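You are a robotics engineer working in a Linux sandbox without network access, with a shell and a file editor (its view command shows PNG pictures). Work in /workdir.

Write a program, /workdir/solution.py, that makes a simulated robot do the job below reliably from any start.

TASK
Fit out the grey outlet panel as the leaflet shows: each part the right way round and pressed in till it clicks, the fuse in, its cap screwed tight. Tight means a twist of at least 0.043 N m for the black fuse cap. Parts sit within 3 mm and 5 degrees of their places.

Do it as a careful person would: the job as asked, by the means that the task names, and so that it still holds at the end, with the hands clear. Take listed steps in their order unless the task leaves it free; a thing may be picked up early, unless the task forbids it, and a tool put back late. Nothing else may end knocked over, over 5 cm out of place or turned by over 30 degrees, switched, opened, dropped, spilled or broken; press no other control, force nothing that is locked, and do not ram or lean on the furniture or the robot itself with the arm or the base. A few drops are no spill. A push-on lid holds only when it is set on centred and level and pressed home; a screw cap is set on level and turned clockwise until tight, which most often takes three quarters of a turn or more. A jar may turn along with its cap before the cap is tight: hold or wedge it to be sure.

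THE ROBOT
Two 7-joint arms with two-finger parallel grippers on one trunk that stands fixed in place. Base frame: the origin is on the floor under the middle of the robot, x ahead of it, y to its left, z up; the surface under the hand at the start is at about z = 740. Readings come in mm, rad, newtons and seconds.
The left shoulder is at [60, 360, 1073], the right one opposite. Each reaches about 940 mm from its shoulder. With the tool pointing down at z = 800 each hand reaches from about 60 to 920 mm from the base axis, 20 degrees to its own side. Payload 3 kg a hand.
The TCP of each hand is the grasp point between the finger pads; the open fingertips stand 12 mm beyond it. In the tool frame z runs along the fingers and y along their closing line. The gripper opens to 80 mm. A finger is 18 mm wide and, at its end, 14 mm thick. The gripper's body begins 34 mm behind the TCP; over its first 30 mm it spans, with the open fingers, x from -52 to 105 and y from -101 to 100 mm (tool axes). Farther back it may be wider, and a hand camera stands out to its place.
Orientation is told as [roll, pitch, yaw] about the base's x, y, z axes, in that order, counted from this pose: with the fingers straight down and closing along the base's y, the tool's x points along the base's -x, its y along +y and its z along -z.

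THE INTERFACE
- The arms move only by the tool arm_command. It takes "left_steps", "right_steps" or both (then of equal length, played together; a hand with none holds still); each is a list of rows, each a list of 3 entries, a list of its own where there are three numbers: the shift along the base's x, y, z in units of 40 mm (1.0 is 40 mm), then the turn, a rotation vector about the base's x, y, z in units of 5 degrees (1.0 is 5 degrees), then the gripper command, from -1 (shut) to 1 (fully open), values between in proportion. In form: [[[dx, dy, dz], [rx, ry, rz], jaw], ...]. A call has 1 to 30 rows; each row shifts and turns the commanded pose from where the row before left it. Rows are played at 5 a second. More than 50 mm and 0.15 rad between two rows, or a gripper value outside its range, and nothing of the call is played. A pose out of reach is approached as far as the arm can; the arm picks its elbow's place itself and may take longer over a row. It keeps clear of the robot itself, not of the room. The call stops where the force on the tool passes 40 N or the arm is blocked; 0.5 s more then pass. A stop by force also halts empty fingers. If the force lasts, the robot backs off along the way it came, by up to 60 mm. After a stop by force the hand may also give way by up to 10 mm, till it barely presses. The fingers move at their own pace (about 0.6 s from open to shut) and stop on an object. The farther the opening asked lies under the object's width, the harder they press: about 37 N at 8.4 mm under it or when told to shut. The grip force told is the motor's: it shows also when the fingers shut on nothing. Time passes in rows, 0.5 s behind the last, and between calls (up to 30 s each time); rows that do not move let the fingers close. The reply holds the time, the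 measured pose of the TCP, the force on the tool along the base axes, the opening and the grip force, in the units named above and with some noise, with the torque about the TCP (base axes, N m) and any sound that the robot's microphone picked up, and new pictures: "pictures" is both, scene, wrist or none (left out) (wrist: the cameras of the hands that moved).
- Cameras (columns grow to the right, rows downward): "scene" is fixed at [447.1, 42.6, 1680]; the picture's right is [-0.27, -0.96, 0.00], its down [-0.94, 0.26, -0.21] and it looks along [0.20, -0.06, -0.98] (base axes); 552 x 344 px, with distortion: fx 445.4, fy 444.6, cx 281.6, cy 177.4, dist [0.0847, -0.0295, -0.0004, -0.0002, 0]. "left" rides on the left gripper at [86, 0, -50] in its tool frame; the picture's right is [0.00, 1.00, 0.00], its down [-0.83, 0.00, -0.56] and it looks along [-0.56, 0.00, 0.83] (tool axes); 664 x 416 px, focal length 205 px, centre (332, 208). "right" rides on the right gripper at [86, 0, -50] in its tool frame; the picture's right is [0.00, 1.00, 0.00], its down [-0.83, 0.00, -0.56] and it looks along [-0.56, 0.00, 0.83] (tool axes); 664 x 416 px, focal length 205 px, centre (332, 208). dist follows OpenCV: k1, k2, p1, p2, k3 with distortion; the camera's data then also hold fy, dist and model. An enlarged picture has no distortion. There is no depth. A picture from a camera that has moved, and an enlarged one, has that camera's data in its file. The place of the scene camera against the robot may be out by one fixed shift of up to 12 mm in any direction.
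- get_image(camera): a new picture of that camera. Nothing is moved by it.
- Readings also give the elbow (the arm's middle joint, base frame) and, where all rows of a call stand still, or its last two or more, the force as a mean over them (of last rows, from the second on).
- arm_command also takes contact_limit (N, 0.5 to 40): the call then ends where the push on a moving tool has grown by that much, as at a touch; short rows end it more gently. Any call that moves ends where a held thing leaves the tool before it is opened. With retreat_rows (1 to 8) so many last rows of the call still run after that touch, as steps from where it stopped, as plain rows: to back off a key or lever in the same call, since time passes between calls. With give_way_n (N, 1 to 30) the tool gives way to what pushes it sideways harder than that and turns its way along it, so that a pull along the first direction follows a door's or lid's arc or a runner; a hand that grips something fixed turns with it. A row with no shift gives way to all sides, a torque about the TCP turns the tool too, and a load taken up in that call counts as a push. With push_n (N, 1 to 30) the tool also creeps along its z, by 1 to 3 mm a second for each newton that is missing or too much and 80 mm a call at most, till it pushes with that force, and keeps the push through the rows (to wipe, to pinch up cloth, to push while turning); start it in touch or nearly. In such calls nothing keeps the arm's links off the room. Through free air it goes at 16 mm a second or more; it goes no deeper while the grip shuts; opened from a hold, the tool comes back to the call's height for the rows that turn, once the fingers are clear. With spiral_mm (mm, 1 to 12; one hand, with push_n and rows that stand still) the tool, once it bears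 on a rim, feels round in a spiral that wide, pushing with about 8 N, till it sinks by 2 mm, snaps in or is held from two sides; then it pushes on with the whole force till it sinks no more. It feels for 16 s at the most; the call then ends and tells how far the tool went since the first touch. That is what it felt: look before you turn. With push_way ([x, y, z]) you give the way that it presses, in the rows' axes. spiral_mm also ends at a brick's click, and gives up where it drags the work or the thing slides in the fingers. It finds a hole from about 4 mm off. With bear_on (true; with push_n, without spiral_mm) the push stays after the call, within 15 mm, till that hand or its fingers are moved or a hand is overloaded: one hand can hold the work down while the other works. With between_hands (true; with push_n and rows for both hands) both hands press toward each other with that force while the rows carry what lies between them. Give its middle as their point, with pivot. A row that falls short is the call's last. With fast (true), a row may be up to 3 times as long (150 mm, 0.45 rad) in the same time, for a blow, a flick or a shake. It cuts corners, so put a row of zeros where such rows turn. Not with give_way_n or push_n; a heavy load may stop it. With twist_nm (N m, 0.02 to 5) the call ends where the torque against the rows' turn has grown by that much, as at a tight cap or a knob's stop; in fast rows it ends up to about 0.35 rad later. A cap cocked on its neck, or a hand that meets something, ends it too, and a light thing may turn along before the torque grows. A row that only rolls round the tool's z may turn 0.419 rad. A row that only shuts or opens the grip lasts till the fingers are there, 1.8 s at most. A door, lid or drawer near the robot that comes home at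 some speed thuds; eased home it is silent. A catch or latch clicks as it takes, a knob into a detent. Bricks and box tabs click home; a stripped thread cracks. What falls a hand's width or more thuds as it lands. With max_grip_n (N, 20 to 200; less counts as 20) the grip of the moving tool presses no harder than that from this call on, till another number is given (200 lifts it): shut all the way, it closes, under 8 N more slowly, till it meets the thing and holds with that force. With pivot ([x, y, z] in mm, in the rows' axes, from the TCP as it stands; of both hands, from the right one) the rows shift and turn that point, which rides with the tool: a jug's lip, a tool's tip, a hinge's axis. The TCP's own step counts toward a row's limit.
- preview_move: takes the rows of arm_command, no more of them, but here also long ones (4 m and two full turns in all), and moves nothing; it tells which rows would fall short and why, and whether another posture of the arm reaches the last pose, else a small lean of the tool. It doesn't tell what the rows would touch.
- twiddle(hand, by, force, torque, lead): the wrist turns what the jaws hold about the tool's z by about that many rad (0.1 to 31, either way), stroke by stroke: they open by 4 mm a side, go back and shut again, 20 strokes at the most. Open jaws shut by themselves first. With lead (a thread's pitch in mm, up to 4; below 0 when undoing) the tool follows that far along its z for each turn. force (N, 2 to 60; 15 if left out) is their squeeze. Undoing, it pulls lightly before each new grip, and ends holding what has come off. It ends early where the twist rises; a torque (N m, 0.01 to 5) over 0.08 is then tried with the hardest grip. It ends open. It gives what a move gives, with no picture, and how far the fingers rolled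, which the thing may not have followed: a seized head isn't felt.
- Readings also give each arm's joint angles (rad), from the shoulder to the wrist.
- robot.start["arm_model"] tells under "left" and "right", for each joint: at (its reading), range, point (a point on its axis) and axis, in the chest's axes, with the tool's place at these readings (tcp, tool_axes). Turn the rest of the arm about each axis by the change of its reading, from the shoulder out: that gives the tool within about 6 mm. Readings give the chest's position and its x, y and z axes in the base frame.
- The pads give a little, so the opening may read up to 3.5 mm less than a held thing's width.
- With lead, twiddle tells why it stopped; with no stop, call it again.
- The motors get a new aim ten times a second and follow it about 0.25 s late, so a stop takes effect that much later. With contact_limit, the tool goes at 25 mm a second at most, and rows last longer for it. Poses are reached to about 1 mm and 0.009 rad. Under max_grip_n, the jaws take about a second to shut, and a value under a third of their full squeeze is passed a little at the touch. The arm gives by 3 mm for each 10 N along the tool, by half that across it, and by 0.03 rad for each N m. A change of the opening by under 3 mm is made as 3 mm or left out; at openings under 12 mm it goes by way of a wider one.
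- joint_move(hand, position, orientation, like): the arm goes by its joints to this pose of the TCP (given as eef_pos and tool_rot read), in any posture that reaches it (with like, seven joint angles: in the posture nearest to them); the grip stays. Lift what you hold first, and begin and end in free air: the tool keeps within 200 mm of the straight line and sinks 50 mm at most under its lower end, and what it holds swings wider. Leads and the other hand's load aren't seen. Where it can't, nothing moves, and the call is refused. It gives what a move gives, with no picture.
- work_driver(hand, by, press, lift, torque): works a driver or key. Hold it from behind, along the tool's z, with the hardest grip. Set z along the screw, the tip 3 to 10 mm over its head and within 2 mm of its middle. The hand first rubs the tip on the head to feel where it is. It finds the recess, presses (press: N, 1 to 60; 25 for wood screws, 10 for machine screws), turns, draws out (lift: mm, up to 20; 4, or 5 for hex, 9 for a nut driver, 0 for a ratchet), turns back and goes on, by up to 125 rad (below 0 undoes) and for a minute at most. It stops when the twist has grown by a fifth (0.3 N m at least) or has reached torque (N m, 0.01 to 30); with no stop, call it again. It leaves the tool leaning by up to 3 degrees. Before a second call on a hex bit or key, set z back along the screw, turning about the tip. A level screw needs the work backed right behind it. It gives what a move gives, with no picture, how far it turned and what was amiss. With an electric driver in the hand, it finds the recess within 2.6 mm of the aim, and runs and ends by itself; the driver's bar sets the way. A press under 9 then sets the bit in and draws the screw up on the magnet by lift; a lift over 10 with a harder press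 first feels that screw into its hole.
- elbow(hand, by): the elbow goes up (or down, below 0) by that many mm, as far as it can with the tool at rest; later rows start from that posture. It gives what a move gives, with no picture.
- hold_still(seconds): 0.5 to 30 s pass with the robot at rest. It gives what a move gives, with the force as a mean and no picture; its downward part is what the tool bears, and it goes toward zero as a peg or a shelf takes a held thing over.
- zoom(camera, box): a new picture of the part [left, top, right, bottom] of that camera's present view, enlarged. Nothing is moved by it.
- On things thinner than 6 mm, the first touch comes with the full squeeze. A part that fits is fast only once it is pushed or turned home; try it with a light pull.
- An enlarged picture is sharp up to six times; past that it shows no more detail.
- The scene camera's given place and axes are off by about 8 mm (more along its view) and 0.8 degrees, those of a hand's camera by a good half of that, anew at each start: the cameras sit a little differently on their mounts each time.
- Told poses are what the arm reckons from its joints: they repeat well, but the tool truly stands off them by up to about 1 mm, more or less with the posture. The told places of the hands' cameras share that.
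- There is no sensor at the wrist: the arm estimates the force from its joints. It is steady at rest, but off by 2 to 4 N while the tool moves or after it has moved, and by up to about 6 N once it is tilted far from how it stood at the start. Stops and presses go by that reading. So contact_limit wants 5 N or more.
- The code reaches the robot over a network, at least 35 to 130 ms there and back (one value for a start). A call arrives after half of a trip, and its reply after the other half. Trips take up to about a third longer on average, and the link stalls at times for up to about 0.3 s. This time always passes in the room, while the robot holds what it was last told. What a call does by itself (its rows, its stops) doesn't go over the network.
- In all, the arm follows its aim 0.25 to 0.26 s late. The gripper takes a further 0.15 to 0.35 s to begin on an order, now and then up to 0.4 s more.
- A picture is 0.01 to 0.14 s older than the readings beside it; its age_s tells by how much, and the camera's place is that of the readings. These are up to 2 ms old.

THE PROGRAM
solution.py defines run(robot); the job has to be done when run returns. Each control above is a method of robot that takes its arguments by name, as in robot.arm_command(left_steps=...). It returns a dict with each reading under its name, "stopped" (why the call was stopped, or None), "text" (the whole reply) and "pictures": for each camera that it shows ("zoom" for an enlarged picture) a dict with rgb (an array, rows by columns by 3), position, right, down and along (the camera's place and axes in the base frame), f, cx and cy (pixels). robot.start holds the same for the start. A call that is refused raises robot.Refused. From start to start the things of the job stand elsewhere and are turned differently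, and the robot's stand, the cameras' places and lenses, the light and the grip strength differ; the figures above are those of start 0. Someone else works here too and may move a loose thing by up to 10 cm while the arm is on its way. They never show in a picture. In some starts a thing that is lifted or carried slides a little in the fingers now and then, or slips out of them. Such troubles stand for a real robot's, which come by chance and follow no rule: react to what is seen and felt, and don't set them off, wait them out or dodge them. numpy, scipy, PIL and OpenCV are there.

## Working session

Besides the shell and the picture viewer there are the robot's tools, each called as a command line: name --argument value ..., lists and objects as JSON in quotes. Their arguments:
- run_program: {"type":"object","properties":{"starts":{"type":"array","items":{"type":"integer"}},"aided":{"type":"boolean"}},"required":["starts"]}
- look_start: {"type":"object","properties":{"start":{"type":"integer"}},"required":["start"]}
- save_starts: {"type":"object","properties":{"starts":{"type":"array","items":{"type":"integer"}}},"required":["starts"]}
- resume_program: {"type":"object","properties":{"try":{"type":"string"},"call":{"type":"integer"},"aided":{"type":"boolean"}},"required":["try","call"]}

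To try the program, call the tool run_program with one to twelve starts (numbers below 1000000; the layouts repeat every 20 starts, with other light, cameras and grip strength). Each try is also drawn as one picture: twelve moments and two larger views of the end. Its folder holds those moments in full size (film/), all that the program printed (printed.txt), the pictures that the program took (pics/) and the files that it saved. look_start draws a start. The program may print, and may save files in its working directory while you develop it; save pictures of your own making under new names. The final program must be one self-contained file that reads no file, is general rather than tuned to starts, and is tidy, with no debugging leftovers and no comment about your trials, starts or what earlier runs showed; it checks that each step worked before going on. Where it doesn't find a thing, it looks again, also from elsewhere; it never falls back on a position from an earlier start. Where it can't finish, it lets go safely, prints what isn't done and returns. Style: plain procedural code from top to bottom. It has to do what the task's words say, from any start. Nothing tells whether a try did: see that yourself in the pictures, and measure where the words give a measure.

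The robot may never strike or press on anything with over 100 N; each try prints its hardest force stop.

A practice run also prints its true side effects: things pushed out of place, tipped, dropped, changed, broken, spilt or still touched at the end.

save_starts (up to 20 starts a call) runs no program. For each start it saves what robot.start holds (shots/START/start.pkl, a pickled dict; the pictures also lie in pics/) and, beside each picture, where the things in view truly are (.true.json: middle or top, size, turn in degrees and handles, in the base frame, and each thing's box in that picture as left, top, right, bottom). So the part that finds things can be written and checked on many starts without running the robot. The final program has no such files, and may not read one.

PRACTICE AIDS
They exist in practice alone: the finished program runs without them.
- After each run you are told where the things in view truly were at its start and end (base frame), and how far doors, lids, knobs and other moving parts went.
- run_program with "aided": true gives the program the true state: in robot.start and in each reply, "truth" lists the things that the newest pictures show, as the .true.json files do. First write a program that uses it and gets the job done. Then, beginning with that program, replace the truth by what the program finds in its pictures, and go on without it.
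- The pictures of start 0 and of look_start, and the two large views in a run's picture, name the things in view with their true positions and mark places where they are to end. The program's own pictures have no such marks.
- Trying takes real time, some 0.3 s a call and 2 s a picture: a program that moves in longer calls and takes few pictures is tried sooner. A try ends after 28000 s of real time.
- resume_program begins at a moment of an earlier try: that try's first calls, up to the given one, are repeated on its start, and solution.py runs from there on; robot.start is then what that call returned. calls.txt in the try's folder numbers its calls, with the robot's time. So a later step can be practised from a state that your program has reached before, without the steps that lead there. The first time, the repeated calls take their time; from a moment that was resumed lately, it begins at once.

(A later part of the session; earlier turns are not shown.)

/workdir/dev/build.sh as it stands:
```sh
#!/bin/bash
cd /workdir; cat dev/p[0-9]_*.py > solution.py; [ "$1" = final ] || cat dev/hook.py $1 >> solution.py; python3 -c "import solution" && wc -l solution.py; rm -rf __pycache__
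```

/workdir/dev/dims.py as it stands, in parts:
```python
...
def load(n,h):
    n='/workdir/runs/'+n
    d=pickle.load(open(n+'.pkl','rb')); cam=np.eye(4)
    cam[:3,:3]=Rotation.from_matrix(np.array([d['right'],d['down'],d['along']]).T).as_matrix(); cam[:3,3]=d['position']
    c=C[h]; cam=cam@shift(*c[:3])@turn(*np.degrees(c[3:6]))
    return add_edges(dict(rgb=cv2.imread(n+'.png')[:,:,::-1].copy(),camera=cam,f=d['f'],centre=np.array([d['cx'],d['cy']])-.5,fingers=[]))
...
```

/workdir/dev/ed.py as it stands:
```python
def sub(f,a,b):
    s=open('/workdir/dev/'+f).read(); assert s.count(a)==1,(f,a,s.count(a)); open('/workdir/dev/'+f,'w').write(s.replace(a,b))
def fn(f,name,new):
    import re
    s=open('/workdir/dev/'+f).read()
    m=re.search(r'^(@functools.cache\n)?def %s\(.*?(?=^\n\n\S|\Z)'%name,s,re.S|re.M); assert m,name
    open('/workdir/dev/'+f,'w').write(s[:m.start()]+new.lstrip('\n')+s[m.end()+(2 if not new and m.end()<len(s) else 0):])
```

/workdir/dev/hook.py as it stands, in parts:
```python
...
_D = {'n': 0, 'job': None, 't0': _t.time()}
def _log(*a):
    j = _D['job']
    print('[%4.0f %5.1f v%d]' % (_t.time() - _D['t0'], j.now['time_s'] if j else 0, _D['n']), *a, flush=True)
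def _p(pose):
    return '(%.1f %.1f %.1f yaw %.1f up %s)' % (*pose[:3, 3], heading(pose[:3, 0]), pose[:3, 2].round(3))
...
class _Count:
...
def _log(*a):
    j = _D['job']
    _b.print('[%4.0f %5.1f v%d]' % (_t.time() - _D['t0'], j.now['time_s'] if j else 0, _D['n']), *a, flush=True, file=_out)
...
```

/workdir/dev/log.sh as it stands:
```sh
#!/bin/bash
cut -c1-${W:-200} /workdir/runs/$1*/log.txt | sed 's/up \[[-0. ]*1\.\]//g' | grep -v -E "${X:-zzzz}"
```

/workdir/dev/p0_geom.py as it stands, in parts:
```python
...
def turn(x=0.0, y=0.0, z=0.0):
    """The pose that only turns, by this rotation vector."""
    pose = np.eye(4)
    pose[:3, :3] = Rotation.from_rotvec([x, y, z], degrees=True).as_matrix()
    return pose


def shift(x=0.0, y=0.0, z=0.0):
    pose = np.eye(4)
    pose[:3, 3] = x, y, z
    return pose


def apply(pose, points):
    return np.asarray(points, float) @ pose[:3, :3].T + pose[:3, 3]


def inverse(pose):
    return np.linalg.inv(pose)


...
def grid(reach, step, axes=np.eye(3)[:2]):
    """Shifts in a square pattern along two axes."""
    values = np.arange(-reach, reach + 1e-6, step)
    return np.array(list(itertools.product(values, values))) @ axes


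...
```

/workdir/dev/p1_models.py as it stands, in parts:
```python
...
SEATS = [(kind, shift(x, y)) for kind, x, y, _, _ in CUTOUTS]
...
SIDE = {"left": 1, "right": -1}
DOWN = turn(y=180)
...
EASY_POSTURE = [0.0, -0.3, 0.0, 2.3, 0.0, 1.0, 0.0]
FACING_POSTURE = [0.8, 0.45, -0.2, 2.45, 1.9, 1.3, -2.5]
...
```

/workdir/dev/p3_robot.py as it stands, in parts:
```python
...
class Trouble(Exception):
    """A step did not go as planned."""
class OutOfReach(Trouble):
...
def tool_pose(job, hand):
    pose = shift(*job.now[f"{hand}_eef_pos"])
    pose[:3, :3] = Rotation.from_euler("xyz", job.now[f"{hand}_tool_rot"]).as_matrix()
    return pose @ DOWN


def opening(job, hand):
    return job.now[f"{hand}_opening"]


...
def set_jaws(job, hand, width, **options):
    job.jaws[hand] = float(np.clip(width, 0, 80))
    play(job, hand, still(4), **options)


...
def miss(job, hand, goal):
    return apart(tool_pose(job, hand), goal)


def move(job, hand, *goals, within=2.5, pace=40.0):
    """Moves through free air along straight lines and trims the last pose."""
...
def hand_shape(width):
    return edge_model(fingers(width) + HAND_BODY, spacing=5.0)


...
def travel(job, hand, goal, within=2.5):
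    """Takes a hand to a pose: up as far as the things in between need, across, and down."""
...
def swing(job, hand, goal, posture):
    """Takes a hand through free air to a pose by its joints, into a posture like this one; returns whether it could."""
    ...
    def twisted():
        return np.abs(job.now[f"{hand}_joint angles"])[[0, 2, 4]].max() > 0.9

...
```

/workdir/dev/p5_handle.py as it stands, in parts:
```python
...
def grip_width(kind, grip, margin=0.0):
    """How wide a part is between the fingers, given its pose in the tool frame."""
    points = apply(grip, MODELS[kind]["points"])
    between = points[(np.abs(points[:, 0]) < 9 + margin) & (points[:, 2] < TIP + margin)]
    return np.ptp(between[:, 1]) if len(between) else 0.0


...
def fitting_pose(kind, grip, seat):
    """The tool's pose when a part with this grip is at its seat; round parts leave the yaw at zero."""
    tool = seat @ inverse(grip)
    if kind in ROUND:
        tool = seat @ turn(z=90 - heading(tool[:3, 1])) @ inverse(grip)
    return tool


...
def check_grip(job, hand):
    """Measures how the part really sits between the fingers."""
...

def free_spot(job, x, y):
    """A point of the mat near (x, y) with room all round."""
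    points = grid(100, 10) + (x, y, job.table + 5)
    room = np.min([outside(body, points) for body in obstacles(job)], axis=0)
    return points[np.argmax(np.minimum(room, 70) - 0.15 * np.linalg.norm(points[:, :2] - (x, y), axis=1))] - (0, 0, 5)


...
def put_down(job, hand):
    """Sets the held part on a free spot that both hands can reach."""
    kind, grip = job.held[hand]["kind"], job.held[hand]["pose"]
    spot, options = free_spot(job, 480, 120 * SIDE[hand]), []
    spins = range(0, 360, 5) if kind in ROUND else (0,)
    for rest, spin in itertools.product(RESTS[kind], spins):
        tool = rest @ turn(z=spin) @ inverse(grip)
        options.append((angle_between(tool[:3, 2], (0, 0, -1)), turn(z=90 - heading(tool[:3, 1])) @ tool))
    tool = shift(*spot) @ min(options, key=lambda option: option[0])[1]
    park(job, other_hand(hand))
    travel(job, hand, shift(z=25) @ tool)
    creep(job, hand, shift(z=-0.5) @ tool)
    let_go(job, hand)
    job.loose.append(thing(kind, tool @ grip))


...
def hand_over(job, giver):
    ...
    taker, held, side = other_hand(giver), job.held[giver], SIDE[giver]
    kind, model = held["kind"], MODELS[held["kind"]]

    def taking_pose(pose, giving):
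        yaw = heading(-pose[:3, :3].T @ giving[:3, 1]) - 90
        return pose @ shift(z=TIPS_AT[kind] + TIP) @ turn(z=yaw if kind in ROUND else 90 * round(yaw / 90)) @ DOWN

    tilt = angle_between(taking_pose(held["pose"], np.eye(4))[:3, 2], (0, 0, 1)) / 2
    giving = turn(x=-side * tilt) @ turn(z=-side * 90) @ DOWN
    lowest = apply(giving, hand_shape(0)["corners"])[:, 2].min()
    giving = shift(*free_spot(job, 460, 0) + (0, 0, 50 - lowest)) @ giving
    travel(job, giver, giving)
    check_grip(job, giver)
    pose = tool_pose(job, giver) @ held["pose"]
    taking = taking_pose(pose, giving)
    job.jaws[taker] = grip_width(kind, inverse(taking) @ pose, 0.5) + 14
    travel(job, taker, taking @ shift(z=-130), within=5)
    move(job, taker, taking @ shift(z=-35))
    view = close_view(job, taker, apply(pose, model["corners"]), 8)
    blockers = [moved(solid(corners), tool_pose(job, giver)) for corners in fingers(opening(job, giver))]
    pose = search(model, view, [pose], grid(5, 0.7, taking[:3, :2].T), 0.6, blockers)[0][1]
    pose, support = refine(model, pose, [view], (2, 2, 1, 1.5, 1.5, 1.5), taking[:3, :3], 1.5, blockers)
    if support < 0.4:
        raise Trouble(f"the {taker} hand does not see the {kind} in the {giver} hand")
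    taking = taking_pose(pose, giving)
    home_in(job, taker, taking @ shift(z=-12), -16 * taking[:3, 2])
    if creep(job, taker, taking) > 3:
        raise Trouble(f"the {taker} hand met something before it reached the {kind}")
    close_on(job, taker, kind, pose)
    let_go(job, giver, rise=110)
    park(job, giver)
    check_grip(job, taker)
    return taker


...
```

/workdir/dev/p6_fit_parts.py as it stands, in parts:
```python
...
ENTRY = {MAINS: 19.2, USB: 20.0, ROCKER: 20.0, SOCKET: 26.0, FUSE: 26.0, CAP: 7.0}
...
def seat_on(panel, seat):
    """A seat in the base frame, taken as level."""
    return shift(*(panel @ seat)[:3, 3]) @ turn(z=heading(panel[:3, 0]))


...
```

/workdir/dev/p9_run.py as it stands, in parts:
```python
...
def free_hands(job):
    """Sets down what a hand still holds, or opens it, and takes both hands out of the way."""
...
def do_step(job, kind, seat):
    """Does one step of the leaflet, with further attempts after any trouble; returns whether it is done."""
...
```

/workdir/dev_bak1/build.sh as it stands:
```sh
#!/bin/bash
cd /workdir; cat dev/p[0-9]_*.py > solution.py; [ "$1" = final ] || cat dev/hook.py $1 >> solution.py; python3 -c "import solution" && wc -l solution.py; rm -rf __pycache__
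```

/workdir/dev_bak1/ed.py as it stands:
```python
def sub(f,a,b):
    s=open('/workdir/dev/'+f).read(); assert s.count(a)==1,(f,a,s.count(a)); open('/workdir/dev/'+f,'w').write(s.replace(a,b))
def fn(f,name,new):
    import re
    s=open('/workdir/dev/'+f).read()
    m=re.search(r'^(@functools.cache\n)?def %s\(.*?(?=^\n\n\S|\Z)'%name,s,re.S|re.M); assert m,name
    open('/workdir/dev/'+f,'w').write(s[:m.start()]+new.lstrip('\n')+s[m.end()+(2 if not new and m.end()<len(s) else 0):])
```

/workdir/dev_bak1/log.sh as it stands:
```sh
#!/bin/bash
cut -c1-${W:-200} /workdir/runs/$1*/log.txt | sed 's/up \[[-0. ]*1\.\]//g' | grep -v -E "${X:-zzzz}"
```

```bash
cd /workdir; W=220 dev/log.sh 022 | cut -c7-
```

```text
  8.7 v0] --- tilt 42 right 460 0
 13.6 v0] there right (461.0 0.1 883.7 yaw 8 [0.047, 0.342, 0.675, 2.25, -0.353, 0.656, -0.592] [224.0, -300.9, 1349.1]
 16.9 v0] True
 16.9 v0] giving right (460.0 0.4 883.3 yaw 8 [0.939, 0.248, -0.276, 2.36, 1.555, 0.609, -2.262] [168.9, -249.0, 1360.0]
 20.4 v0] True
 20.4 v0] pre left (460.2 119.2 979.3 yaw [0.155, -0.15, 0.232, 2.571, 1.148, 0.784, -2.065] [89.1, 336.0, 1397.1]
 21.7 v0] taking left (459.5 37.9 891.1 yaw  [0.265, 0.18, 0.335, 2.436, 1.431, 0.545, -2.274] [180.9, 299.1, 1370.1]
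 23.0 v0] back right (459.7 -74.0 964.8 yaw [0.86, -0.065, -0.353, 2.525, 1.201, 0.658, -2.059] [118.0, -335.8, 1392.9]
 26.6 v0] parked right (379.5 -420.1 1030.2 y [0.239, -0.724, -0.424, 2.791, -0.318, 1.054, 0.075] [-81.0, -429.0, 1360.1]
 31.4 v0] panel left (610.1 -118.1 860.9 ya [1.121, 0.894, -0.55, 1.395, 0.503, 0.993, 0.463] [224.9, 117.1, 1215.8]
 35.8 v0] unwound left [0.677, -0.955, -0.815, 2.758, -0.682, 1.236, 0.382] [0.677, -0.955, -0.815, 2.758, -0.682, 1.236, 0.382]
 38.7 v0] --- tilt 48 left 400 80
 43.7 v0] there left (398.6 80.1 894.9 yaw  [1.168, 0.002, -0.476, 2.601, -0.003, 0.538, -0.88] [124.2, 307.0, 1389.1]
 46.7 v0] True
 46.7 v0] giving left (399.5 80.0 894.5 yaw  [1.049, 0.01, -0.506, 2.66, 1.634, 0.698, -2.487] [132.2, 315.1, 1388.1]
 50.4 v0] True
 50.4 v0] pre right (399.7 -48.6 981.5 yaw [0.506, -0.201, 0.112, 2.653, 1.433, 0.674, -2.133] [71.0, -343.8, 1398.9]
 51.9 v0] taking right (399.7 40.8 900.9 yaw  [0.597, 0.166, 0.208, 2.431, 1.763, 0.534, -2.396] [159.1, -271.9, 1371.0]
 53.3 v0] back left (400.6 161.7 967.6 yaw [0.848, -0.368, -0.55, 2.806, 1.091, 0.688, -2.152] [59.9, 424.8, 1393.0]
 57.0 v0] parked left (380.1 420.1 1029.3 ya [0.23, -0.724, -0.417, 2.794, -0.312, 1.045, 0.068] [-81.2, 427.1, 1360.3]
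 62.0 v0] panel right (609.5 118.1 859.1 yaw [1.185, 0.927, -0.642, 1.396, 0.606, 1.012, 0.41] [216.2, -107.9, 1210.0]
 66.3 v0] unwound right [0.744, -1.011, -0.867, 2.751, -0.74, 1.279, 0.429] [0.744, -1.011, -0.867, 2.751, -0.74, 1.279, 0.429]
 69.7 v0] --- tilt 45 right 520 90
 74.6 v0] there right (521.0 90.3 888.3 yaw  [1.127, 0.545, -0.386, 1.845, 0.276, 0.798, -0.969] [186.0, -166.0, 1304.0]
 77.2 v0] True
 77.2 v0] giving right (519.8 89.7 888.8 yaw  [1.311, 0.55, -0.665, 2.037, 1.656, 0.82, -2.117] [166.2, -159.9, 1308.1]
 81.0 v0] True
 81.0 v0] pre left (520.4 214.1 981.0 yaw [0.07, -0.037, 0.021, 2.438, 1.025, 0.97, -2.187] [131.1, 353.2, 1392.1]
 82.5 v0] taking left (519.8 128.3 895.8 yaw [0.086, 0.201, 0.232, 2.389, 1.265, 0.735, -2.327] [200.0, 329.0, 1366.9]
 84.6 v0] back right (520.3 13.2 966.9 yaw  [1.316, 0.251, -0.771, 2.215, 1.403, 0.813, -2.053] [150.1, -242.9, 1363.9]
 88.4 v0] parked right (380.0 -419.5 1030.5 y [0.236, -0.724, -0.417, 2.791, -0.316, 1.054, 0.077] [-81.0, -427.9, 1359.9]
 93.3 v0] panel left (610.0 -117.9 859.6 ya [1.096, 0.883, -0.515, 1.396, 0.476, 0.986, 0.471] [229.1, 121.0, 1217.9]
 97.7 v0] unwound left [0.656, -0.93, -0.801, 2.759, -0.661, 1.216, 0.363] [0.656, -0.93, -0.801, 2.759, -0.661, 1.216, 0.363]
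100.7 v0] --- tilt 90 left 460 0
105.6 v0] there left (459.6 -0.6 949.7 yaw  [1.145, 0.145, -0.415, 2.239, 0.084, 0.771, -0.895] [140.1, 264.2, 1374.8]
108.9 v0] True
108.9 v0] giving left (460.2 0.2 949.9 yaw - [0.721, 0.309, -0.328, 2.447, 1.983, 1.501, -2.735] [205.9, 267.9, 1349.9]
114.2 v0] True
114.2 v0] pre right (459.4 -162.1 950.1 ya [0.436, 0.258, -0.461, 2.543, 1.602, 1.679, -2.773] [214.0, -329.0, 1360.0]
115.7 v0] taking right (460.3 -41.6 950.1 yaw [0.574, 0.274, -0.281, 2.491, 1.88, 1.524, -2.749] [209.1, -290.9, 1356.0]
117.1 v0] back left (459.5 109.4 950.2 yaw [0.565, 0.264, -0.449, 2.536, 1.735, 1.63, -2.761] [209.1, 308.1, 1359.0]
121.6 v0] parked left (380.5 420.3 1030.2 ya [0.236, -0.719, -0.421, 2.787, -0.312, 1.054, 0.073] [-80.0, 428.0, 1360.0]
128.5 v0] panel right (609.6 118.2 859.1 yaw [1.307, 1.035, -0.857, 1.365, 0.813, 1.112, 0.33] [198.0, -87.0, 1188.1]
138.6 v0] unwound right [2.267, 0.836, -2.466, 2.775, 0.534, 1.14, -0.627] [0.237, -0.728, -0.424, 2.794, -0.321, 1.051, 0.075]
141.9 v0] --- tilt 90 right 400 -80
146.9 v0] there right (401.2 -79.4 950.4 yaw [0.559, -0.126, 0.131, 2.56, 0.03, 0.709, -0.904] [89.9, -328.9, 1397.0]
146.9 v0] REFUSED joint_move it found no way there; nothing moved
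146.9 v0] False
146.9 v0] giving right (401.2 -79.4 950.4 yaw [0.559, -0.126, 0.131, 2.56, 0.03, 0.709, -0.904] [89.9, -328.9, 1397.0]
151.5 v0] True
151.5 v0] pre left (400.4 82.4 950.0 yaw  [0.616, 0.148, -0.391, 2.695, 1.81, 1.553, -2.827] [178.1, 315.1, 1374.1]
153.1 v0] taking left (399.0 -38.5 950.2 yaw [0.822, 0.232, -0.269, 2.555, 2.117, 1.429, -2.8] [178.0, 265.0, 1362.0]
156.4 v0] back right (401.2 -190.4 951.0 ya [0.618, 0.168, -0.73, 2.707, 1.508, 1.705, -2.847] [184.0, -338.9, 1374.1]
161.1 v0] parked right (379.6 -420.5 1029.9 y [0.232, -0.724, -0.419, 2.793, -0.312, 1.051, 0.072] [-81.0, -428.0, 1359.8]
168.4 v0] panel left (608.9 -118.4 860.0 ya [1.316, 1.037, -0.867, 1.372, 0.824, 1.11, 0.326] [195.9, 86.1, 1188.0]
177.6 v0] unwound left [2.264, 0.84, -2.464, 2.777, 0.539, 1.14, -0.632] [0.237, -0.724, -0.421, 2.791, -0.316, 1.054, 0.07]
180.5 v0] --- tilt 90 right 520 80
185.5 v0] there right (521.5 80.6 950.1 yaw  [0.51, 0.412, 0.278, 1.845, -0.147, 0.904, -0.716] [223.0, -242.9, 1330.9]
189.2 v0] True
189.2 v0] giving right (519.8 80.0 950.2 yaw  [0.801, 0.483, -0.311, 2.161, 2.098, 1.429, -2.623] [229.0, -222.1, 1315.9]
193.7 v0] True
193.7 v0] pre left (519.6 241.6 950.5 yaw [0.279, 0.412, -0.503, 2.321, 1.482, 1.826, -2.716] [256.1, 345.0, 1334.0]
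195.0 v0] taking left (519.9 122.2 949.5 yaw [0.447, 0.375, -0.384, 2.354, 1.707, 1.658, -2.69] [241.8, 307.0, 1338.9]
196.3 v0] back right (520.2 -29.7 949.8 yaw [0.67, 0.408, -0.396, 2.306, 1.909, 1.571, -2.66] [233.0, -263.8, 1333.1]
200.8 v0] parked right (379.8 -420.2 1030.1 y [0.237, -0.723, -0.419, 2.789, -0.316, 1.056, 0.075] [-79.9, -427.9, 1359.9]
207.7 v0] panel left (610.2 -117.2 858.9 ya [1.293, 1.014, -0.826, 1.379, 0.782, 1.084, 0.34] [199.9, 90.0, 1192.1]
```

```bash
cd /workdir; cat > /tmp/e5.py <<'E'
exec(open('/workdir/dev/ed.py').read())
fn('p3_robot.py','park','''
def parking_pose(job, hand):
    return shift(380, 420 * SIDE[hand], job.table + 290) @ DOWN


def park(job, hand):
    """Takes a hand out of the way, and unwinds its arm if it has twisted."""
    goal = parking_pose(job, hand)
    if miss(job, hand, goal) > 10:
        with suppress(OutOfReach):
            travel(job, hand, goal, within=40)
    twist = np.abs(job.now[f"{hand}_joint angles"])[[0, 2, 4]].max()
    if twist > 0.75 and tool_pose(job, hand)[2, 3] > job.table + 170:
        swing(job, hand, goal, EASY_POSTURE)
''')
sub('p5_handle.py','''    giving = turn(x=-side * tilt) @ turn(z=-side * 90) @ DOWN
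    lowest = apply(giving, hand_shape(0)["corners"])[:, 2].min()
    giving = shift(*free_spot(job, 460, 0) + (0, 0, 50 - lowest)) @ giving
    travel(job, giver, giving)
    check_grip(job, giver)
''','''    upright = turn(z=-side * 90) @ DOWN
    lowest = apply(turn(x=-side * tilt) @ upright, hand_shape(0)["corners"])[:, 2].min()
    place = shift(*free_spot(job, 470, 0, reach=50) + (0, 0, 75 - lowest))
    giving = place @ turn(x=-side * tilt) @ upright
    travel(job, giver, place @ upright, within=10)
    if not swing(job, giver, giving, FACING_POSTURE):
        move(job, giver, giving, pace=25)
    check_grip(job, giver)
''')
sub('p5_handle.py','''    job.jaws[taker] = grip_width(kind, inverse(taking) @ pose, 0.5) + 14
    travel(job, taker, taking @ shift(z=-130), within=5)
''','''    job.jaws[taker] = grip_width(kind, inverse(taking) @ pose, 0.5) + 14
    if not swing(job, taker, taking @ shift(z=-150), FACING_POSTURE):
        travel(job, taker, taking @ shift(z=-150), within=5)
''')
sub('p5_handle.py','''    park(job, giver)
    check_grip(job, taker)
''','''    swing(job, giver, parking_pose(job, giver), EASY_POSTURE)
    park(job, giver)
    check_grip(job, taker)
''')
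sub('p5_handle.py','''def free_spot(job, x, y):''','''def free_spot(job, x, y, reach):''')
sub('p5_handle.py','grid(100, 10)','grid(reach, 10)')
sub('p5_handle.py','free_spot(job, 480, 120 * SIDE[hand])','free_spot(job, 480, 120 * SIDE[hand], reach=100)')
E
python3 /tmp/e5.py
cat > dev/x_chaos.py <<'E'

# ---- practice only: let parts go at chosen moments, to exercise the recovery
import json as _json, random as _random
_PLAN = _json.load(open('/workdir/dev/chaos.json'))
_real = dict(insert=insert, run=run)
_left = {}
def insert(job, hand, seat):
    step = len(job.fitted)
    todo = _left.setdefault(step, list(_PLAN.get(str(step), [])))
    if not todo: return _real['insert'](job, hand, seat)
    rng = _random.Random(int(job.now['time_s'] * 10))
    mode = todo.pop(0); kind = job.held[hand]['kind']
    target = seat_on(job.panel, seat)
    tool = fitting_pose(kind, job.held[hand]['pose'], target)
    if mode == 'seat':
        tool = shift(z=ENTRY[kind] + 2.5) @ tool
    elif mode == 'panel':
        tool = shift(rng.uniform(-12, 12), rng.uniform(-12, 12) + (20 if step > 2 else 0), ENTRY[kind] + 22 + (8 if step > 4 else 0)) @ tool
    else:
        spot = free_spot(job, 500, 170 * SIDE[hand], 80)
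        lean = {'mat': 35, 'side': 60, 'over': 60}[mode]
        tool = shift(*spot + (0, 0, 90)) @ turn(y=lean) @ DOWN
    travel(job, hand, shift(z=20) @ tool, within=10); move(job, hand, tool, within=10)
    _log('CHAOS drop', mode, kind, _p(tool_pose(job, hand) @ job.held[hand]['pose']))
    set_jaws(job, hand, opening(job, hand) + 25); move(job, hand, tool_pose(job, hand) @ shift(z=-30), within=10); set_jaws(job, hand, 0)
    raise Trouble('chaos')
def run(robot):
    if 'resume' not in _PLAN: return _real['run'](robot)
    state, start, n = pickle.load(open(_PLAN['resume'], 'rb'))
    job = SimpleNamespace(**state); job.robot = _Count(robot); job.robot.start = start; job.robot.n = n; _D['job'] = job
    for kind, seat in SEATS[len(job.fitted):_PLAN.get('until', 7)]:
        if not do_step(job, kind, seat): break
    free_hands(job)
E
echo '{"0":["seat"],"1":["panel"],"2":["side"],"3":["panel","mat"],"4":["panel"],"5":["panel"],"6":["seat","mat"]}' > dev/chaos.json; dev/build.sh dev/x_chaos.py
```

```text
1556 solution.py
```

run_program --starts '[13,14]'

```text
start 13: the program ran to its end; ended at 1692 s after 679 calls; force stops 0; side effects: op rocker on the floor; picture: runs/023_start13/film.png
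truly, at the start (base frame, mm): white cartridge fuse middle [675.0, -212.0, 760.0], turned 90.0 degrees; black mains outlet middle [641.0, 186.0, 752.0], turned -49.0 degrees; black mains outlet middle [654.0, 257.0, 752.0], turned -109.0 degrees; grey usb module middle [521.0, 250.0, 752.0], turned -96.0 degrees; red rocker middle [704.0, 16.0, 754.0], turned 176.0 degrees; black fuse socket middle [483.0, -212.0, 749.0], turned 125.0 degrees; black fuse cap middle [555.0, -131.0, 748.0], turned 41.0 degrees; grey outlet panel middle [630.0, 30.0, 775.0], turned -90.0 degrees; leaflet middle [896.0, 49.0, 873.0], turned -86.0 degrees
truly, at the end (base frame, mm): white cartridge fuse middle [675.0, -212.0, 760.0], turned 90.0 degrees; black mains outlet middle [647.0, 32.0, 768.0], turned -90.0 degrees; black mains outlet middle [613.0, 32.0, 768.0], turned -90.0 degrees; grey usb module middle [630.0, 82.0, 768.0], turned -90.0 degrees; red rocker middle [122.0, -305.0, 15.0], turned 8.0 degrees; black fuse socket middle [483.0, -212.0, 749.0], turned 125.0 degrees; black fuse cap middle [555.0, -131.0, 748.0], turned 41.0 degrees
The mains outlet: chaos
The mains outlet: the mains outlet is no longer where it was seen
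The mains outlet: chaos
The USB module: the part slipped out of the left hand
The USB module: the part slipped out of the right hand
The rocker: chaos
The rocker: the rocker is no longer where it was seen
The rocker: the rocker is not seen in the right hand
The rocker: the rocker is no longer where it was seen
The rocker: no loose rocker was found
The rocker: no loose rocker was found
The rocker: the rocker is no longer where it was seen
The rocker: no loose rocker was found
The rocker: the rocker is no longer where it was seen
The rocker: no loose rocker was found
Not fitted: rocker, fuse socket, fuse, fuse cap.

start 14: the program ran to its end; ended at 1207 s after 594 calls; force stops 0; side effects: none; picture: runs/023_start14/film.png
truly, at the start (base frame, mm): black mains outlet middle [699.0, 148.0, 752.0], turned -96.0 degrees; black mains outlet middle [582.0, 205.0, 752.0], turned -164.0 degrees; grey usb module middle [665.0, 282.0, 752.0], turned -7.0 degrees; red rocker middle [409.0, -291.0, 754.0], turned 33.0 degrees; black fuse socket middle [720.0, -92.0, 749.0], turned -45.0 degrees; black fuse cap middle [570.0, -251.0, 748.0], turned -93.0 degrees; grey outlet panel middle [580.0, -20.0, 775.0], turned -90.0 degrees
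truly, at the end (base frame, mm): white cartridge fuse middle [625.0, -262.0, 760.0], turned 90.0 degrees; black mains outlet middle [563.0, -18.0, 768.0], turned -90.0 degrees; black mains outlet middle [597.0, -18.0, 768.0], turned -90.0 degrees; grey usb module middle [580.0, 32.0, 768.0], turned -89.0 degrees; red rocker middle [409.0, -291.0, 754.0], turned 33.0 degrees; black fuse socket middle [720.0, -92.0, 749.0], turned -45.0 degrees; black fuse cap middle [570.0, -251.0, 748.0], turned -93.0 degrees; grey outlet panel middle [580.0, -20.0, 775.0], turned -90.0 degrees
The mains outlet: the mains outlet is no longer where it was seen
The mains outlet: chaos
The mains outlet: chaos
The USB module: chaos
The rocker: the left hand cannot get to [ 410. -292.  823.]
The rocker: the left hand cannot get to [ 410. -292.  823.]
The rocker: the left hand cannot get to [ 410. -292.  823.]
The rocker: the left hand cannot get to [ 410. -292.  823.]
The rocker: the left hand cannot get to [ 410. -292.  823.]
The rocker: the left hand cannot get to [ 411. -293.  823.]
The rocker: the left hand cannot get to [ 410. -292.  823.]
The rocker: the left hand cannot get to [ 410. -292.  823.]
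The rocker: the left hand cannot get to [ 409. -293.  825.]
The rocker: the left hand cannot get to [ 410. -292.  823.]
Not fitted: rocker, fuse socket, fuse, fuse cap.
```

```bash
cd /workdir; X='push|panel 0|reply|creep|inserted|unwound|leaflet|cal ' W=190 dev/log.sh 023_start13 | sed -n '9,200p' | cut -c7-
```

```text
119.1 v26] identify [ 482. -216.  740.] 3 9 0.89 fuse socket (487.0 -219.3 749.6 yaw -98.0 up [ 0.56 -0.82  0.11])
119.1 v26] STEP 0 mains outlet call 60
123.0 v27] grasp mains outlet left fit (639.7 185.3 771.3 yaw 40.7 ) open 61 gap 15.5 reach 53
126.8 v28] again 1.00 (639.7 185.4 760.5 yaw 40.7 up [-0.01 -0.    1.  ]) was (639.7 185.3 760.8 yaw 40.7 up [-0.    0.01  1.  ])
133.7 v28] closed (640.7 185.1 770.8 yaw 40.9 ) open 44.9 F [-1.9  0.6 -1.3] grip (-0.5 0.0 -10.3 yaw -0.2 )
135.3 v29] grip 0.98 (-0.7 0.4 -10.3 yaw -0.1 up [-0.    0.01  1.  ])
139.4 v29] CHAOS drop seat mains outlet (645.9 31.6 798.0 yaw 0.2 )
144.7 v29] PRINT The mains outlet: chaos
158.6 v31] height mains outlet 1.0 1.00
174.5 v33] height mains outlet -0.03 1.00
174.5 v33] STEP 1 mains outlet call 92
179.6 v34] grasp mains outlet left fit (653.3 256.3 771.1 yaw -18.9 ) open 61 gap 40.9 reach 119
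183.1 v35] TROUBLE in look_again the mains outlet is no longer where it was seen ['(653.3 256.1 825.6 yaw -19.0 ) open 60.5 F [-0.8 -3.2 -0.5]', '(380.6 -420.0 1029.4 y
183.1 v35] PRINT The mains outlet: the mains outlet is no longer where it was seen
195.2 v37] height mains outlet None 0.33
221.9 v42] identify [618. 218. 740.] 6 9 0.92 mains outlet (616.2 216.3 760.4 yaw -20.5 )
221.9 v42] grasp mains outlet left fit (616.2 216.3 770.9 yaw -20.5 ) open 61 gap 29.0 reach 116
225.9 v43] again 0.99 (616.5 216.4 760.2 yaw -20.5 ) was (616.2 216.3 760.4 yaw -20.5 )
233.2 v43] closed (616.1 216.8 770.9 yaw -20.4 ) open 44.9 F [-0.9 -0.3  0. ] grip (0.4 0.0 -10.7 yaw -0.1 up [-0.01  0.    1.  ])
234.8 v44] grip 0.98 (0.4 0.4 -10.5 yaw -0.1 )
239.2 v44] CHAOS drop panel mains outlet (623.9 42.7 817.1 yaw -0.0 )
244.2 v44] PRINT The mains outlet: chaos
257.7 v46] height mains outlet None 0.26
282.4 v51] changed [array([609.31,  52.32, 775.88]), array([608.34, -19.91, 775.88])]
288.3 v53] locate [609.31  52.32 775.88] mains outlet 0.77 (606.0 50.8 789.3 yaw -145.2 up [-0.82 -0.56 -0.11])
288.3 v53] grasp mains outlet left pass (617.9 59.0 794.8 yaw -145.4 ) open 50 gap 2.4 reach 83
306.6 v54] again 0.72 (606.6 51.1 790.2 yaw -145.2 up [-0.82 -0.57 -0.11]) was (606.0 50.8 789.3 yaw -145.2 up [-0.82 -0.56 -0.11])
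313.8 v54] closed (617.6 58.5 795.2 yaw -144.9 ) open 41.0 F [-2.  -2.1 -1.5] grip (13.6 0.0 -6.1 yaw 2.7 up [ 0.99  0.   -0.11])
315.4 v55] grip 0.75 (14.6 0.0 -5.8 yaw 4.6 up [ 1.   -0.01 -0.03])
322.0 v56] grip 0.89 (14.9 -0.1 -6.0 yaw 10.2 up [ 1.   -0.01 -0.03])
336.1 v57] closed (469.6 -22.4 877.6 yaw 89.9 up [-0.   -0.77  0.64]) open 44.9 F [ 1.1 -1.2  0. ] grip (-0.4 0.0 -10.3 yaw 0.1 )
344.3 v58] grip 0.86 (0.3 -0.8 -11.1 yaw 0.1 )
349.7 v59] grip 0.94 (-0.0 -0.8 -12.2 yaw -0.0 up [ 0.01 -0.    1.  ])
375.2 v62] height mains outlet -0.0 0.86
375.2 v62] STEP 2 USB module call 198
381.8 v63] grasp USB module left fit (519.6 250.2 770.2 yaw -95.8 ) open 43 gap 69.4 reach 118
386.0 v64] again 1.00 (520.1 250.6 760.7 yaw -5.8 up [0.   0.01 1.  ]) was (519.6 250.2 760.7 yaw -5.8 )
393.2 v64] closed (520.4 250.6 769.4 yaw -95.8 up [-0.01  0.    1.  ]) open 27.0 F [-1.  -2.5 -1.3] grip (0.0 0.0 -8.7 yaw 90.0 up [-0.01  0.01  1.  ])
394.8 v65] grip 0.93 (-0.9 0.4 -8.8 yaw 90.0 up [-0.01  0.01  1.  ])
397.8 v65] TROUBLE in play the part slipped out of the left hand ['(510.7 215.1 830.9 yaw -53.2 up [ 0.26 -0.36  0.89]) open 0.0 F [ 0.5  0.1 -1. ]', '(380.2 -419.9 1030.2 yaw -0.1 up 
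397.8 v65] PRINT The USB module: the part slipped out of the left hand
410.6 v67] height USB module None 0.14
438.7 v72] identify [493. 254. 740.] 6 9 0.76 USB module (489.5 259.6 753.0 yaw 25.6 up [-0.43  0.9   0.12])
438.7 v72] grasp USB module right pass (495.9 246.1 755.2 yaw 115.6 ) open 38 gap 36.7 reach 37
448.4 v73] again 0.68 (490.8 257.9 752.0 yaw 25.5 up [-0.43  0.9   0.12]) was (489.5 259.6 753.0 yaw 25.6 up [-0.43  0.9   0.12])
455.5 v73] closed (497.1 244.9 755.1 yaw 115.6 ) open 23.0 F [ 1.1  0.6 -0.3] grip (14.4 -0.0 -3.0 yaw -90.0 up [ 0.99 -0.    0.12])
457.2 v74] grip 0.57 (16.4 -0.8 -3.4 yaw -89.5 up [0.98 0.01 0.2 ])
460.1 v74] TROUBLE in play the part slipped out of the right hand ['(379.8 420.5 1029.4 yaw -0.0 ) open 79.6 F [-0.2 -1.8 -0.2]', '(478.1 76.7 836.9 yaw 97.6 up [-0. -0
460.1 v74] PRINT The USB module: the part slipped out of the right hand
473.6 v76] height USB module None 0.20
499.9 v81] identify [488.  76. 740.] 6 9 0.65 USB module (487.4 71.6 753.1 yaw 6.9 up [ 0.12 -0.99  0.11])
499.9 v81] identify [488.  76. 740.] 29 13 0.65 USB module (487.4 71.6 753.1 yaw 6.8 up [ 0.12 -0.99  0.11])
499.9 v81] grasp USB module left pass (485.6 86.4 755.4 yaw -83.2 ) open 38 gap 13.5 reach 150
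511.2 v82] again 0.71 (488.5 71.7 752.1 yaw 6.7 up [ 0.12 -0.99  0.11]) was (487.4 71.6 753.1 yaw 6.8 up [ 0.12 -0.99  0.11])
518.4 v82] closed (486.4 86.2 754.7 yaw -83.4 ) open 23.6 F [-1.   0.4 -0.9] grip (14.6 0.0 -2.7 yaw 90.0 up [0.99 0.   0.11])
520.0 v83] grip 0.80 (15.4 0.1 -2.1 yaw 89.7 up [ 0.98 -0.    0.19])
526.0 v84] grip 0.87 (15.4 0.2 -2.0 yaw 89.8 up [ 0.98 -0.    0.2 ])
539.9 v85] closed (469.8 -21.7 867.7 yaw 88.5 up [-0.01 -0.71  0.71]) open 26.9 F [-0.1 -0.9 -1.7] grip (-0.2 -0.0 -9.4 yaw -90.2 up [ 0.   -0.01  1.  ])
547.9 v86] grip 0.86 (-0.1 -0.9 -9.7 yaw -90.1 up [-0.   -0.01  1.  ])
551.2 v87] grip 0.84 (-0.1 -0.9 -9.6 yaw -90.0 up [-0.01 -0.01  1.  ])
577.5 v90] height USB module 0.49 0.96
577.5 v90] STEP 3 rocker call 307
582.8 v91] grasp rocker left fit (702.5 15.1 769.0 yaw 176.1 ) open 47 gap 9.1 reach 44
589.4 v92] again 0.81 (702.8 15.4 760.5 yaw -93.9 up [0.01 0.   1.  ]) was (702.5 15.1 760.0 yaw -93.9 )
596.6 v92] closed (703.5 15.2 769.9 yaw 175.9 ) open 30.8 F [-2.1 -0.7 -0.2] grip (0.7 -0.0 -9.3 yaw 89.8 up [-0.01 -0.    1.  ])
598.2 v93] grip 0.89 (-0.1 0.4 -9.9 yaw 90.1 )
603.5 v93] CHAOS drop panel rocker (652.0 3.6 818.1 yaw 0.2 )
608.4 v93] PRINT The rocker: chaos
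622.2 v95] height rocker None 0.15
649.8 v100] changed [array([640.52, -21.5 , 775.88]), array([689.04,  11.39, 747.88])]
656.5 v102] flipped
656.5 v102] locate [640.52 -21.5  775.88] rocker 0.80 (644.6 -24.2 782.4 yaw 10.4 up [ 0.39 -0.77 -0.5 ])
656.5 v102] grasp rocker right move (642.6 -20.4 793.9 yaw 116.9 ) open 53 gap 6.0 reach 113
678.3 v103] again 0.72 (644.5 -24.4 783.5 yaw 9.2 up [ 0.37 -0.79 -0.49]) was (644.6 -24.2 782.4 yaw 10.4 up [ 0.39 -0.77 -0.5 ])
685.5 v103] closed (643.4 -19.9 800.5 yaw 115.3 up [-0.01  0.    1.  ]) open 31.5 F [-1.4 -2.7 11. ] grip (-5.1 0.0 -11.8 yaw -106.4 up [-0.87  0.01 -0.49])
688.2 v104] grip 0.38 (-0.8 -0.2 -15.4 yaw -114.0 up [-0.71  0.04 -0.71])
700.6 v104] put down (469.5 -110.8 746.5 yaw -121.2 up [-0.1  -0.17 -0.98])
700.6 v104] grasp rocker right pass (470.2 -109.7 764.9 yaw 58.8 ) open 37 gap 34.4 reach 137
704.5 v105] TROUBLE in look_again the rocker is no longer where it was seen ['(380.4 419.8 1029.4 yaw -0.1 ) open 79.7 F [-0.8 -0.8  0.1]', '(470.3 -109.3 819.0 yaw 58.
704.5 v105] PRINT The rocker: the rocker is no longer where it was seen
713.7 v107] height rocker None 0.35
739.8 v112] identify [ 466. -113.  740.] 7 9 0.76 rocker (466.2 -113.2 745.4 yaw -99.9 up [-0.03 -0.19 -0.98])
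739.8 v112] grasp rocker right pass (466.4 -112.0 763.8 yaw -9.9 ) open 45 gap 39.2 reach 69
744.1 v113] again 0.78 (466.1 -113.4 745.9 yaw -100.2 up [-0.03 -0.19 -0.98]) was (466.2 -113.2 745.4 yaw -99.9 up [-0.03 -0.19 -0.98])
751.3 v113] closed (466.5 -112.8 764.7 yaw -10.2 ) open 28.1 F [ 1.9 -2.2  3. ] grip (0.1 -1.0 -18.7 yaw -90.0 up [ 0.   -0.19 -0.98])
752.9 v114] grip 0.61 (-0.5 -2.6 -17.4 yaw -90.0 up [ 0.02 -0.16 -0.99])
763.1 v115] TROUBLE in check_grip the rocker is not seen in the right hand ['(380.0 420.4 1030.1 yaw -0.2 ) open 79.7 F [-0.8 -1.4 -0.8]', '(468.8 1.4 922.2 yaw 94.6 up [ 
763.1 v115] PRINT The rocker: the rocker is not seen in the right hand
776.1 v117] height rocker None 0.33
801.6 v122] changed [array([689.  ,  11.03, 747.88]), array([653.49, -20.78, 775.88]), array([609.46, -22.93, 775.88]), array([619.25,  32.43, 775.88]), array([653.59,  32.45, 775.88])
808.0 v124] locate [689.    11.03 747.88] fuse socket 0.89 (487.0 -219.3 749.6 yaw -98.0 up [ 0.56 -0.82  0.11])
834.3 v126] locate [653.49 -20.78 775.88] fuse socket 0.89 (487.0 -219.3 749.6 yaw -98.0 up [ 0.56 -0.82  0.11])
853.6 v128] locate [609.46 -22.93 775.88] fuse socket 0.89 (487.0 -219.3 749.6 yaw -98.0 up [ 0.56 -0.82  0.11])
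876.8 v130] locate [619.25  32.43 775.88] rocker 0.59 (607.3 40.3 790.9 yaw 86.4 up [ 0.26 -0.24 -0.94])
876.8 v130] grasp rocker left pass (605.7 41.8 809.0 yaw -93.6 ) open 42 gap 16.6 reach 137
896.3 v131] TROUBLE in look_again the rocker is no longer where it was seen ['(606.7 41.7 863.9 yaw -93.6 ) open 42.7 F [-0.4  0.1 -0.1]', '(380.8 -419.5 1030.6 yaw -0.1 u
896.3 v131] PRINT The rocker: the rocker is no longer where it was seen
906.5 v133] height rocker None 0.35
937.7 v138] changed [array([689.03,  11.06, 747.88]), array([653.43, -21.02, 775.88]), array([609.52, -22.87, 775.88]), array([600.83, -15.82, 775.88]), array([653.73,  32.6 , 775.88])
944.0 v140] locate [689.03  11.06 747.88] fuse socket 0.89 (487.0 -219.3 749.6 yaw -98.0 up [ 0.56 -0.82  0.11])
970.6 v142] locate [653.43 -21.02 775.88] fuse socket 0.89 (487.0 -219.3 749.6 yaw -98.0 up [ 0.56 -0.82  0.11])
988.6 v144] locate [609.52 -22.87 775.88] fuse socket 0.89 (487.0 -219.3 749.6 yaw -98.0 up [ 0.56 -0.82  0.11])
1006.4 v146] locate [600.83 -15.82 775.88] fuse socket 0.89 (487.0 -219.3 749.6 yaw -98.0 up [ 0.56 -0.82  0.11])
1025.2 v147] identify [ 554. -132.  740.] 5 9 0.79 fuse cap (553.8 -131.2 740.2 yaw -0.4 )
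1028.8 v148] identify [ 676. -191.  740.] 4 9 0.98 fuse block (674.3 -190.7 739.9 yaw -0.0 )
1028.8 v148] fuse 0.89 (675.0 -212.9 743.8 yaw 0.0 up [-0.03  0.01  1.  ])
1032.5 v149] identify [ 482. -216.  740.] 10 9 0.90 fuse socket (487.0 -219.7 749.2 yaw -97.6 up [ 0.56 -0.82  0.11])
1032.5 v149] PRINT The rocker: no loose rocker was found
1043.4 v151] height rocker None 0.32
1070.6 v156] changed [array([689.02,  11.19, 747.88]), array([653.5 , -21.4 , 775.88]), array([609.58, -22.86, 775.88]), array([600.83, -15.82, 775.88]), array([653.53,  32.1 , 775.88]
1076.9 v158] locate [689.02  11.19 747.88] fuse socket 0.90 (487.0 -219.7 749.2 yaw -97.6 up [ 0.56 -0.82  0.11])
1102.9 v160] locate [653.5  -21.4  775.88] fuse socket 0.90 (487.0 -219.7 749.2 yaw -97.6 up [ 0.56 -0.82  0.11])
1122.9 v162] locate [609.58 -22.86 775.88] fuse socket 0.90 (487.0 -219.7 749.2 yaw -97.6 up [ 0.56 -0.82  0.11])
1141.9 v164] locate [600.83 -15.82 775.88] fuse socket 0.90 (487.0 -219.7 749.2 yaw -97.6 up [ 0.56 -0.82  0.11])
1159.7 v165] identify [ 553. -132.  740.] 5 9 0.83 fuse cap (553.9 -131.2 740.1 yaw -0.6 )
1163.2 v166] identify [ 676. -192.  740.] 4 9 0.98 fuse block (674.1 -190.4 739.6 yaw 0.0 )
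1163.2 v166] fuse 0.90 (674.9 -212.6 743.5 yaw 0.0 up [-0.03  0.01  1.  ])
1166.8 v167] identify [ 482. -215.  740.] 10 9 0.90 fuse socket (487.1 -219.6 749.1 yaw -97.3 up [ 0.56 -0.82  0.11])
1166.8 v167] PRINT The rocker: no loose rocker was found
1177.9 v169] height rocker None 0.34
1203.8 v174] changed [array([689.04,  11.23, 747.88]), array([653.45, -21.37, 775.88]), array([609.52, -22.87, 775.88]), array([618.67,  31.71, 775.88]), array([653.58,  32.12, 775.88]
1210.0 v176] locate [689.04  11.23 747.88] fuse socket 0.90 (487.1 -219.6 749.1 yaw -97.3 up [ 0.56 -0.82  0.11])
1235.4 v178] locate [653.45 -21.37 775.88] fuse socket 0.90 (487.1 -219.6 749.1 yaw -97.3 up [ 0.56 -0.82  0.11])
1253.8 v180] locate [609.52 -22.87 775.88] rocker 0.58 (591.0 -31.3 779.4 yaw 129.6 up [-0.97  0.   -0.24])
1253.8 v180] grasp rocker right move (595.8 -31.3 793.6 yaw -0.1 ) open 42 gap 4.1 reach 78
1272.2 v181] TROUBLE in look_again the rocker is no longer where it was seen ['(378.8 420.9 1029.3 yaw -0.1 ) open 79.7 F [ 1.1 -1.5 -0.1]', '(596.1 -31.4 848.8 yaw -0.
1272.2 v181] PRINT The rocker: the rocker is no longer where it was seen
1282.2 v183] height rocker None 0.35
1308.4 v188] changed [array([688.93,  11.11, 747.88]), array([653.47, -21.11, 775.88]), array([609.52, -22.87, 775.88]), array([600.73, -15.9 , 775.88]), array([653.57,  32.26, 775.88]
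1314.7 v190] locate [688.93  11.11 747.88] fuse socket 0.90 (487.1 -219.6 749.1 yaw -97.3 up [ 0.56 -0.82  0.11])
1340.0 v192] locate [653.47 -21.11 775.88] fuse socket 0.90 (487.1 -219.6 749.1 yaw -97.3 up [ 0.56 -0.82  0.11])
1357.9 v194] locate [609.52 -22.87 775.88] fuse socket 0.90 (487.1 -219.6 749.1 yaw -97.3 up [ 0.56 -0.82  0.11])
1377.5 v196] locate [600.73 -15.9  775.88] fuse socket 0.90 (487.1 -219.6 749.1 yaw -97.3 up [ 0.56 -0.82  0.11])
1394.5 v197] identify [ 554. -132.  740.] 5 9 0.83 fuse cap (553.9 -131.2 740.2 yaw -0.9 )
1398.1 v198] identify [ 677. -192.  740.] 4 9 0.98 fuse block (674.4 -190.5 739.8 yaw 0.0 )
1398.1 v198] fuse 0.89 (675.3 -212.6 743.7 yaw 0.0 up [-0.03  0.    1.  ])
1401.8 v199] identify [ 483. -215.  740.] 10 9 0.90 fuse socket (487.1 -219.8 749.3 yaw -97.9 up [ 0.56 -0.82  0.11])
1401.8 v199] PRINT The rocker: no loose rocker was found
1413.3 v201] height rocker None 0.36
1441.1 v206] changed [array([688.99,  11.19, 747.88]), array([653.48, -21.1 , 775.88]), array([609.52, -22.87, 775.88]), array([618.43,  31.57, 775.88]), array([600.89, -15.76, 775.88]
1447.3 v208] locate [688.99  11.19 747.88] fuse socket 0.90 (487.1 -219.8 749.3 yaw -97.9 up [ 0.56 -0.82  0.11])
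1472.4 v210] locate [653.48 -21.1  775.88] fuse socket 0.90 (487.1 -219.8 749.3 yaw -97.9 up [ 0.56 -0.82  0.11])
1491.0 v212] locate [609.52 -22.87 775.88] fuse socket 0.90 (487.1 -219.8 749.3 yaw -97.9 up [ 0.56 -0.82  0.11])
1515.0 v214] locate [618.43  31.57 775.88] rocker 0.58 (597.4 27.2 779.4 yaw 97.9 up [-0.97 -0.01 -0.24])
1515.0 v214] grasp rocker left move (588.0 27.1 793.6 yaw 0.3 ) open 47 gap 2.0 reach 77
1536.9 v215] TROUBLE in look_again the rocker is no longer where it was seen ['(588.3 27.4 849.3 yaw 0.2 ) open 46.8 F [-1.4 -0.3  1. ]', '(379.9 -419.6 1030.1 yaw -0.3 up
1536.9 v215] PRINT The rocker: the rocker is no longer where it was seen
1546.9 v217] height rocker None 0.35
1574.5 v222] changed [array([689.05,  11.27, 747.88]), array([653.5 , -21.23, 775.88]), array([609.52, -22.87, 775.88]), array([618.62,  31.74, 775.88]), array([600.92, -15.73, 775.88]
1580.8 v224] locate [689.05  11.27 747.88] fuse socket 0.90 (487.1 -219.8 749.3 yaw -97.9 up [ 0.56 -0.82  0.11])
1608.9 v226] locate [653.5  -21.23 775.88] fuse socket 0.90 (487.1 -219.8 749.3 yaw -97.9 up [ 0.56 -0.82  0.11])
1629.0 v228] locate [609.52 -22.87 775.88] fuse socket 0.90 (487.1 -219.8 749.3 yaw -97.9 up [ 0.56 -0.82  0.11])
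1653.3 v230] locate [618.62  31.74 775.88] fuse socket 0.90 (487.1 -219.8 749.3 yaw -97.9 up [ 0.56 -0.82  0.11])
1677.3 v231] identify [ 553. -132.  740.] 5 9 0.82 fuse cap (554.0 -131.3 740.2 yaw -1.1 )
1680.8 v232] identify [ 676. -192.  740.] 4 9 0.98 fuse block (674.4 -190.1 739.8 yaw 0.0 )
1680.8 v232] fuse 0.90 (674.7 -212.2 743.8 yaw 0.0 up [-0.01  0.    1.  ])
1684.7 v233] identify [ 482. -215.  740.] 10 9 0.89 fuse socket (486.9 -219.7 749.1 yaw -97.6 up [ 0.56 -0.82  0.11])
1684.7 v233] PRINT The rocker: no loose rocker was found
1692.1 v233] PRINT Not fitted: rocker, fuse socket, fuse, fuse cap.
```

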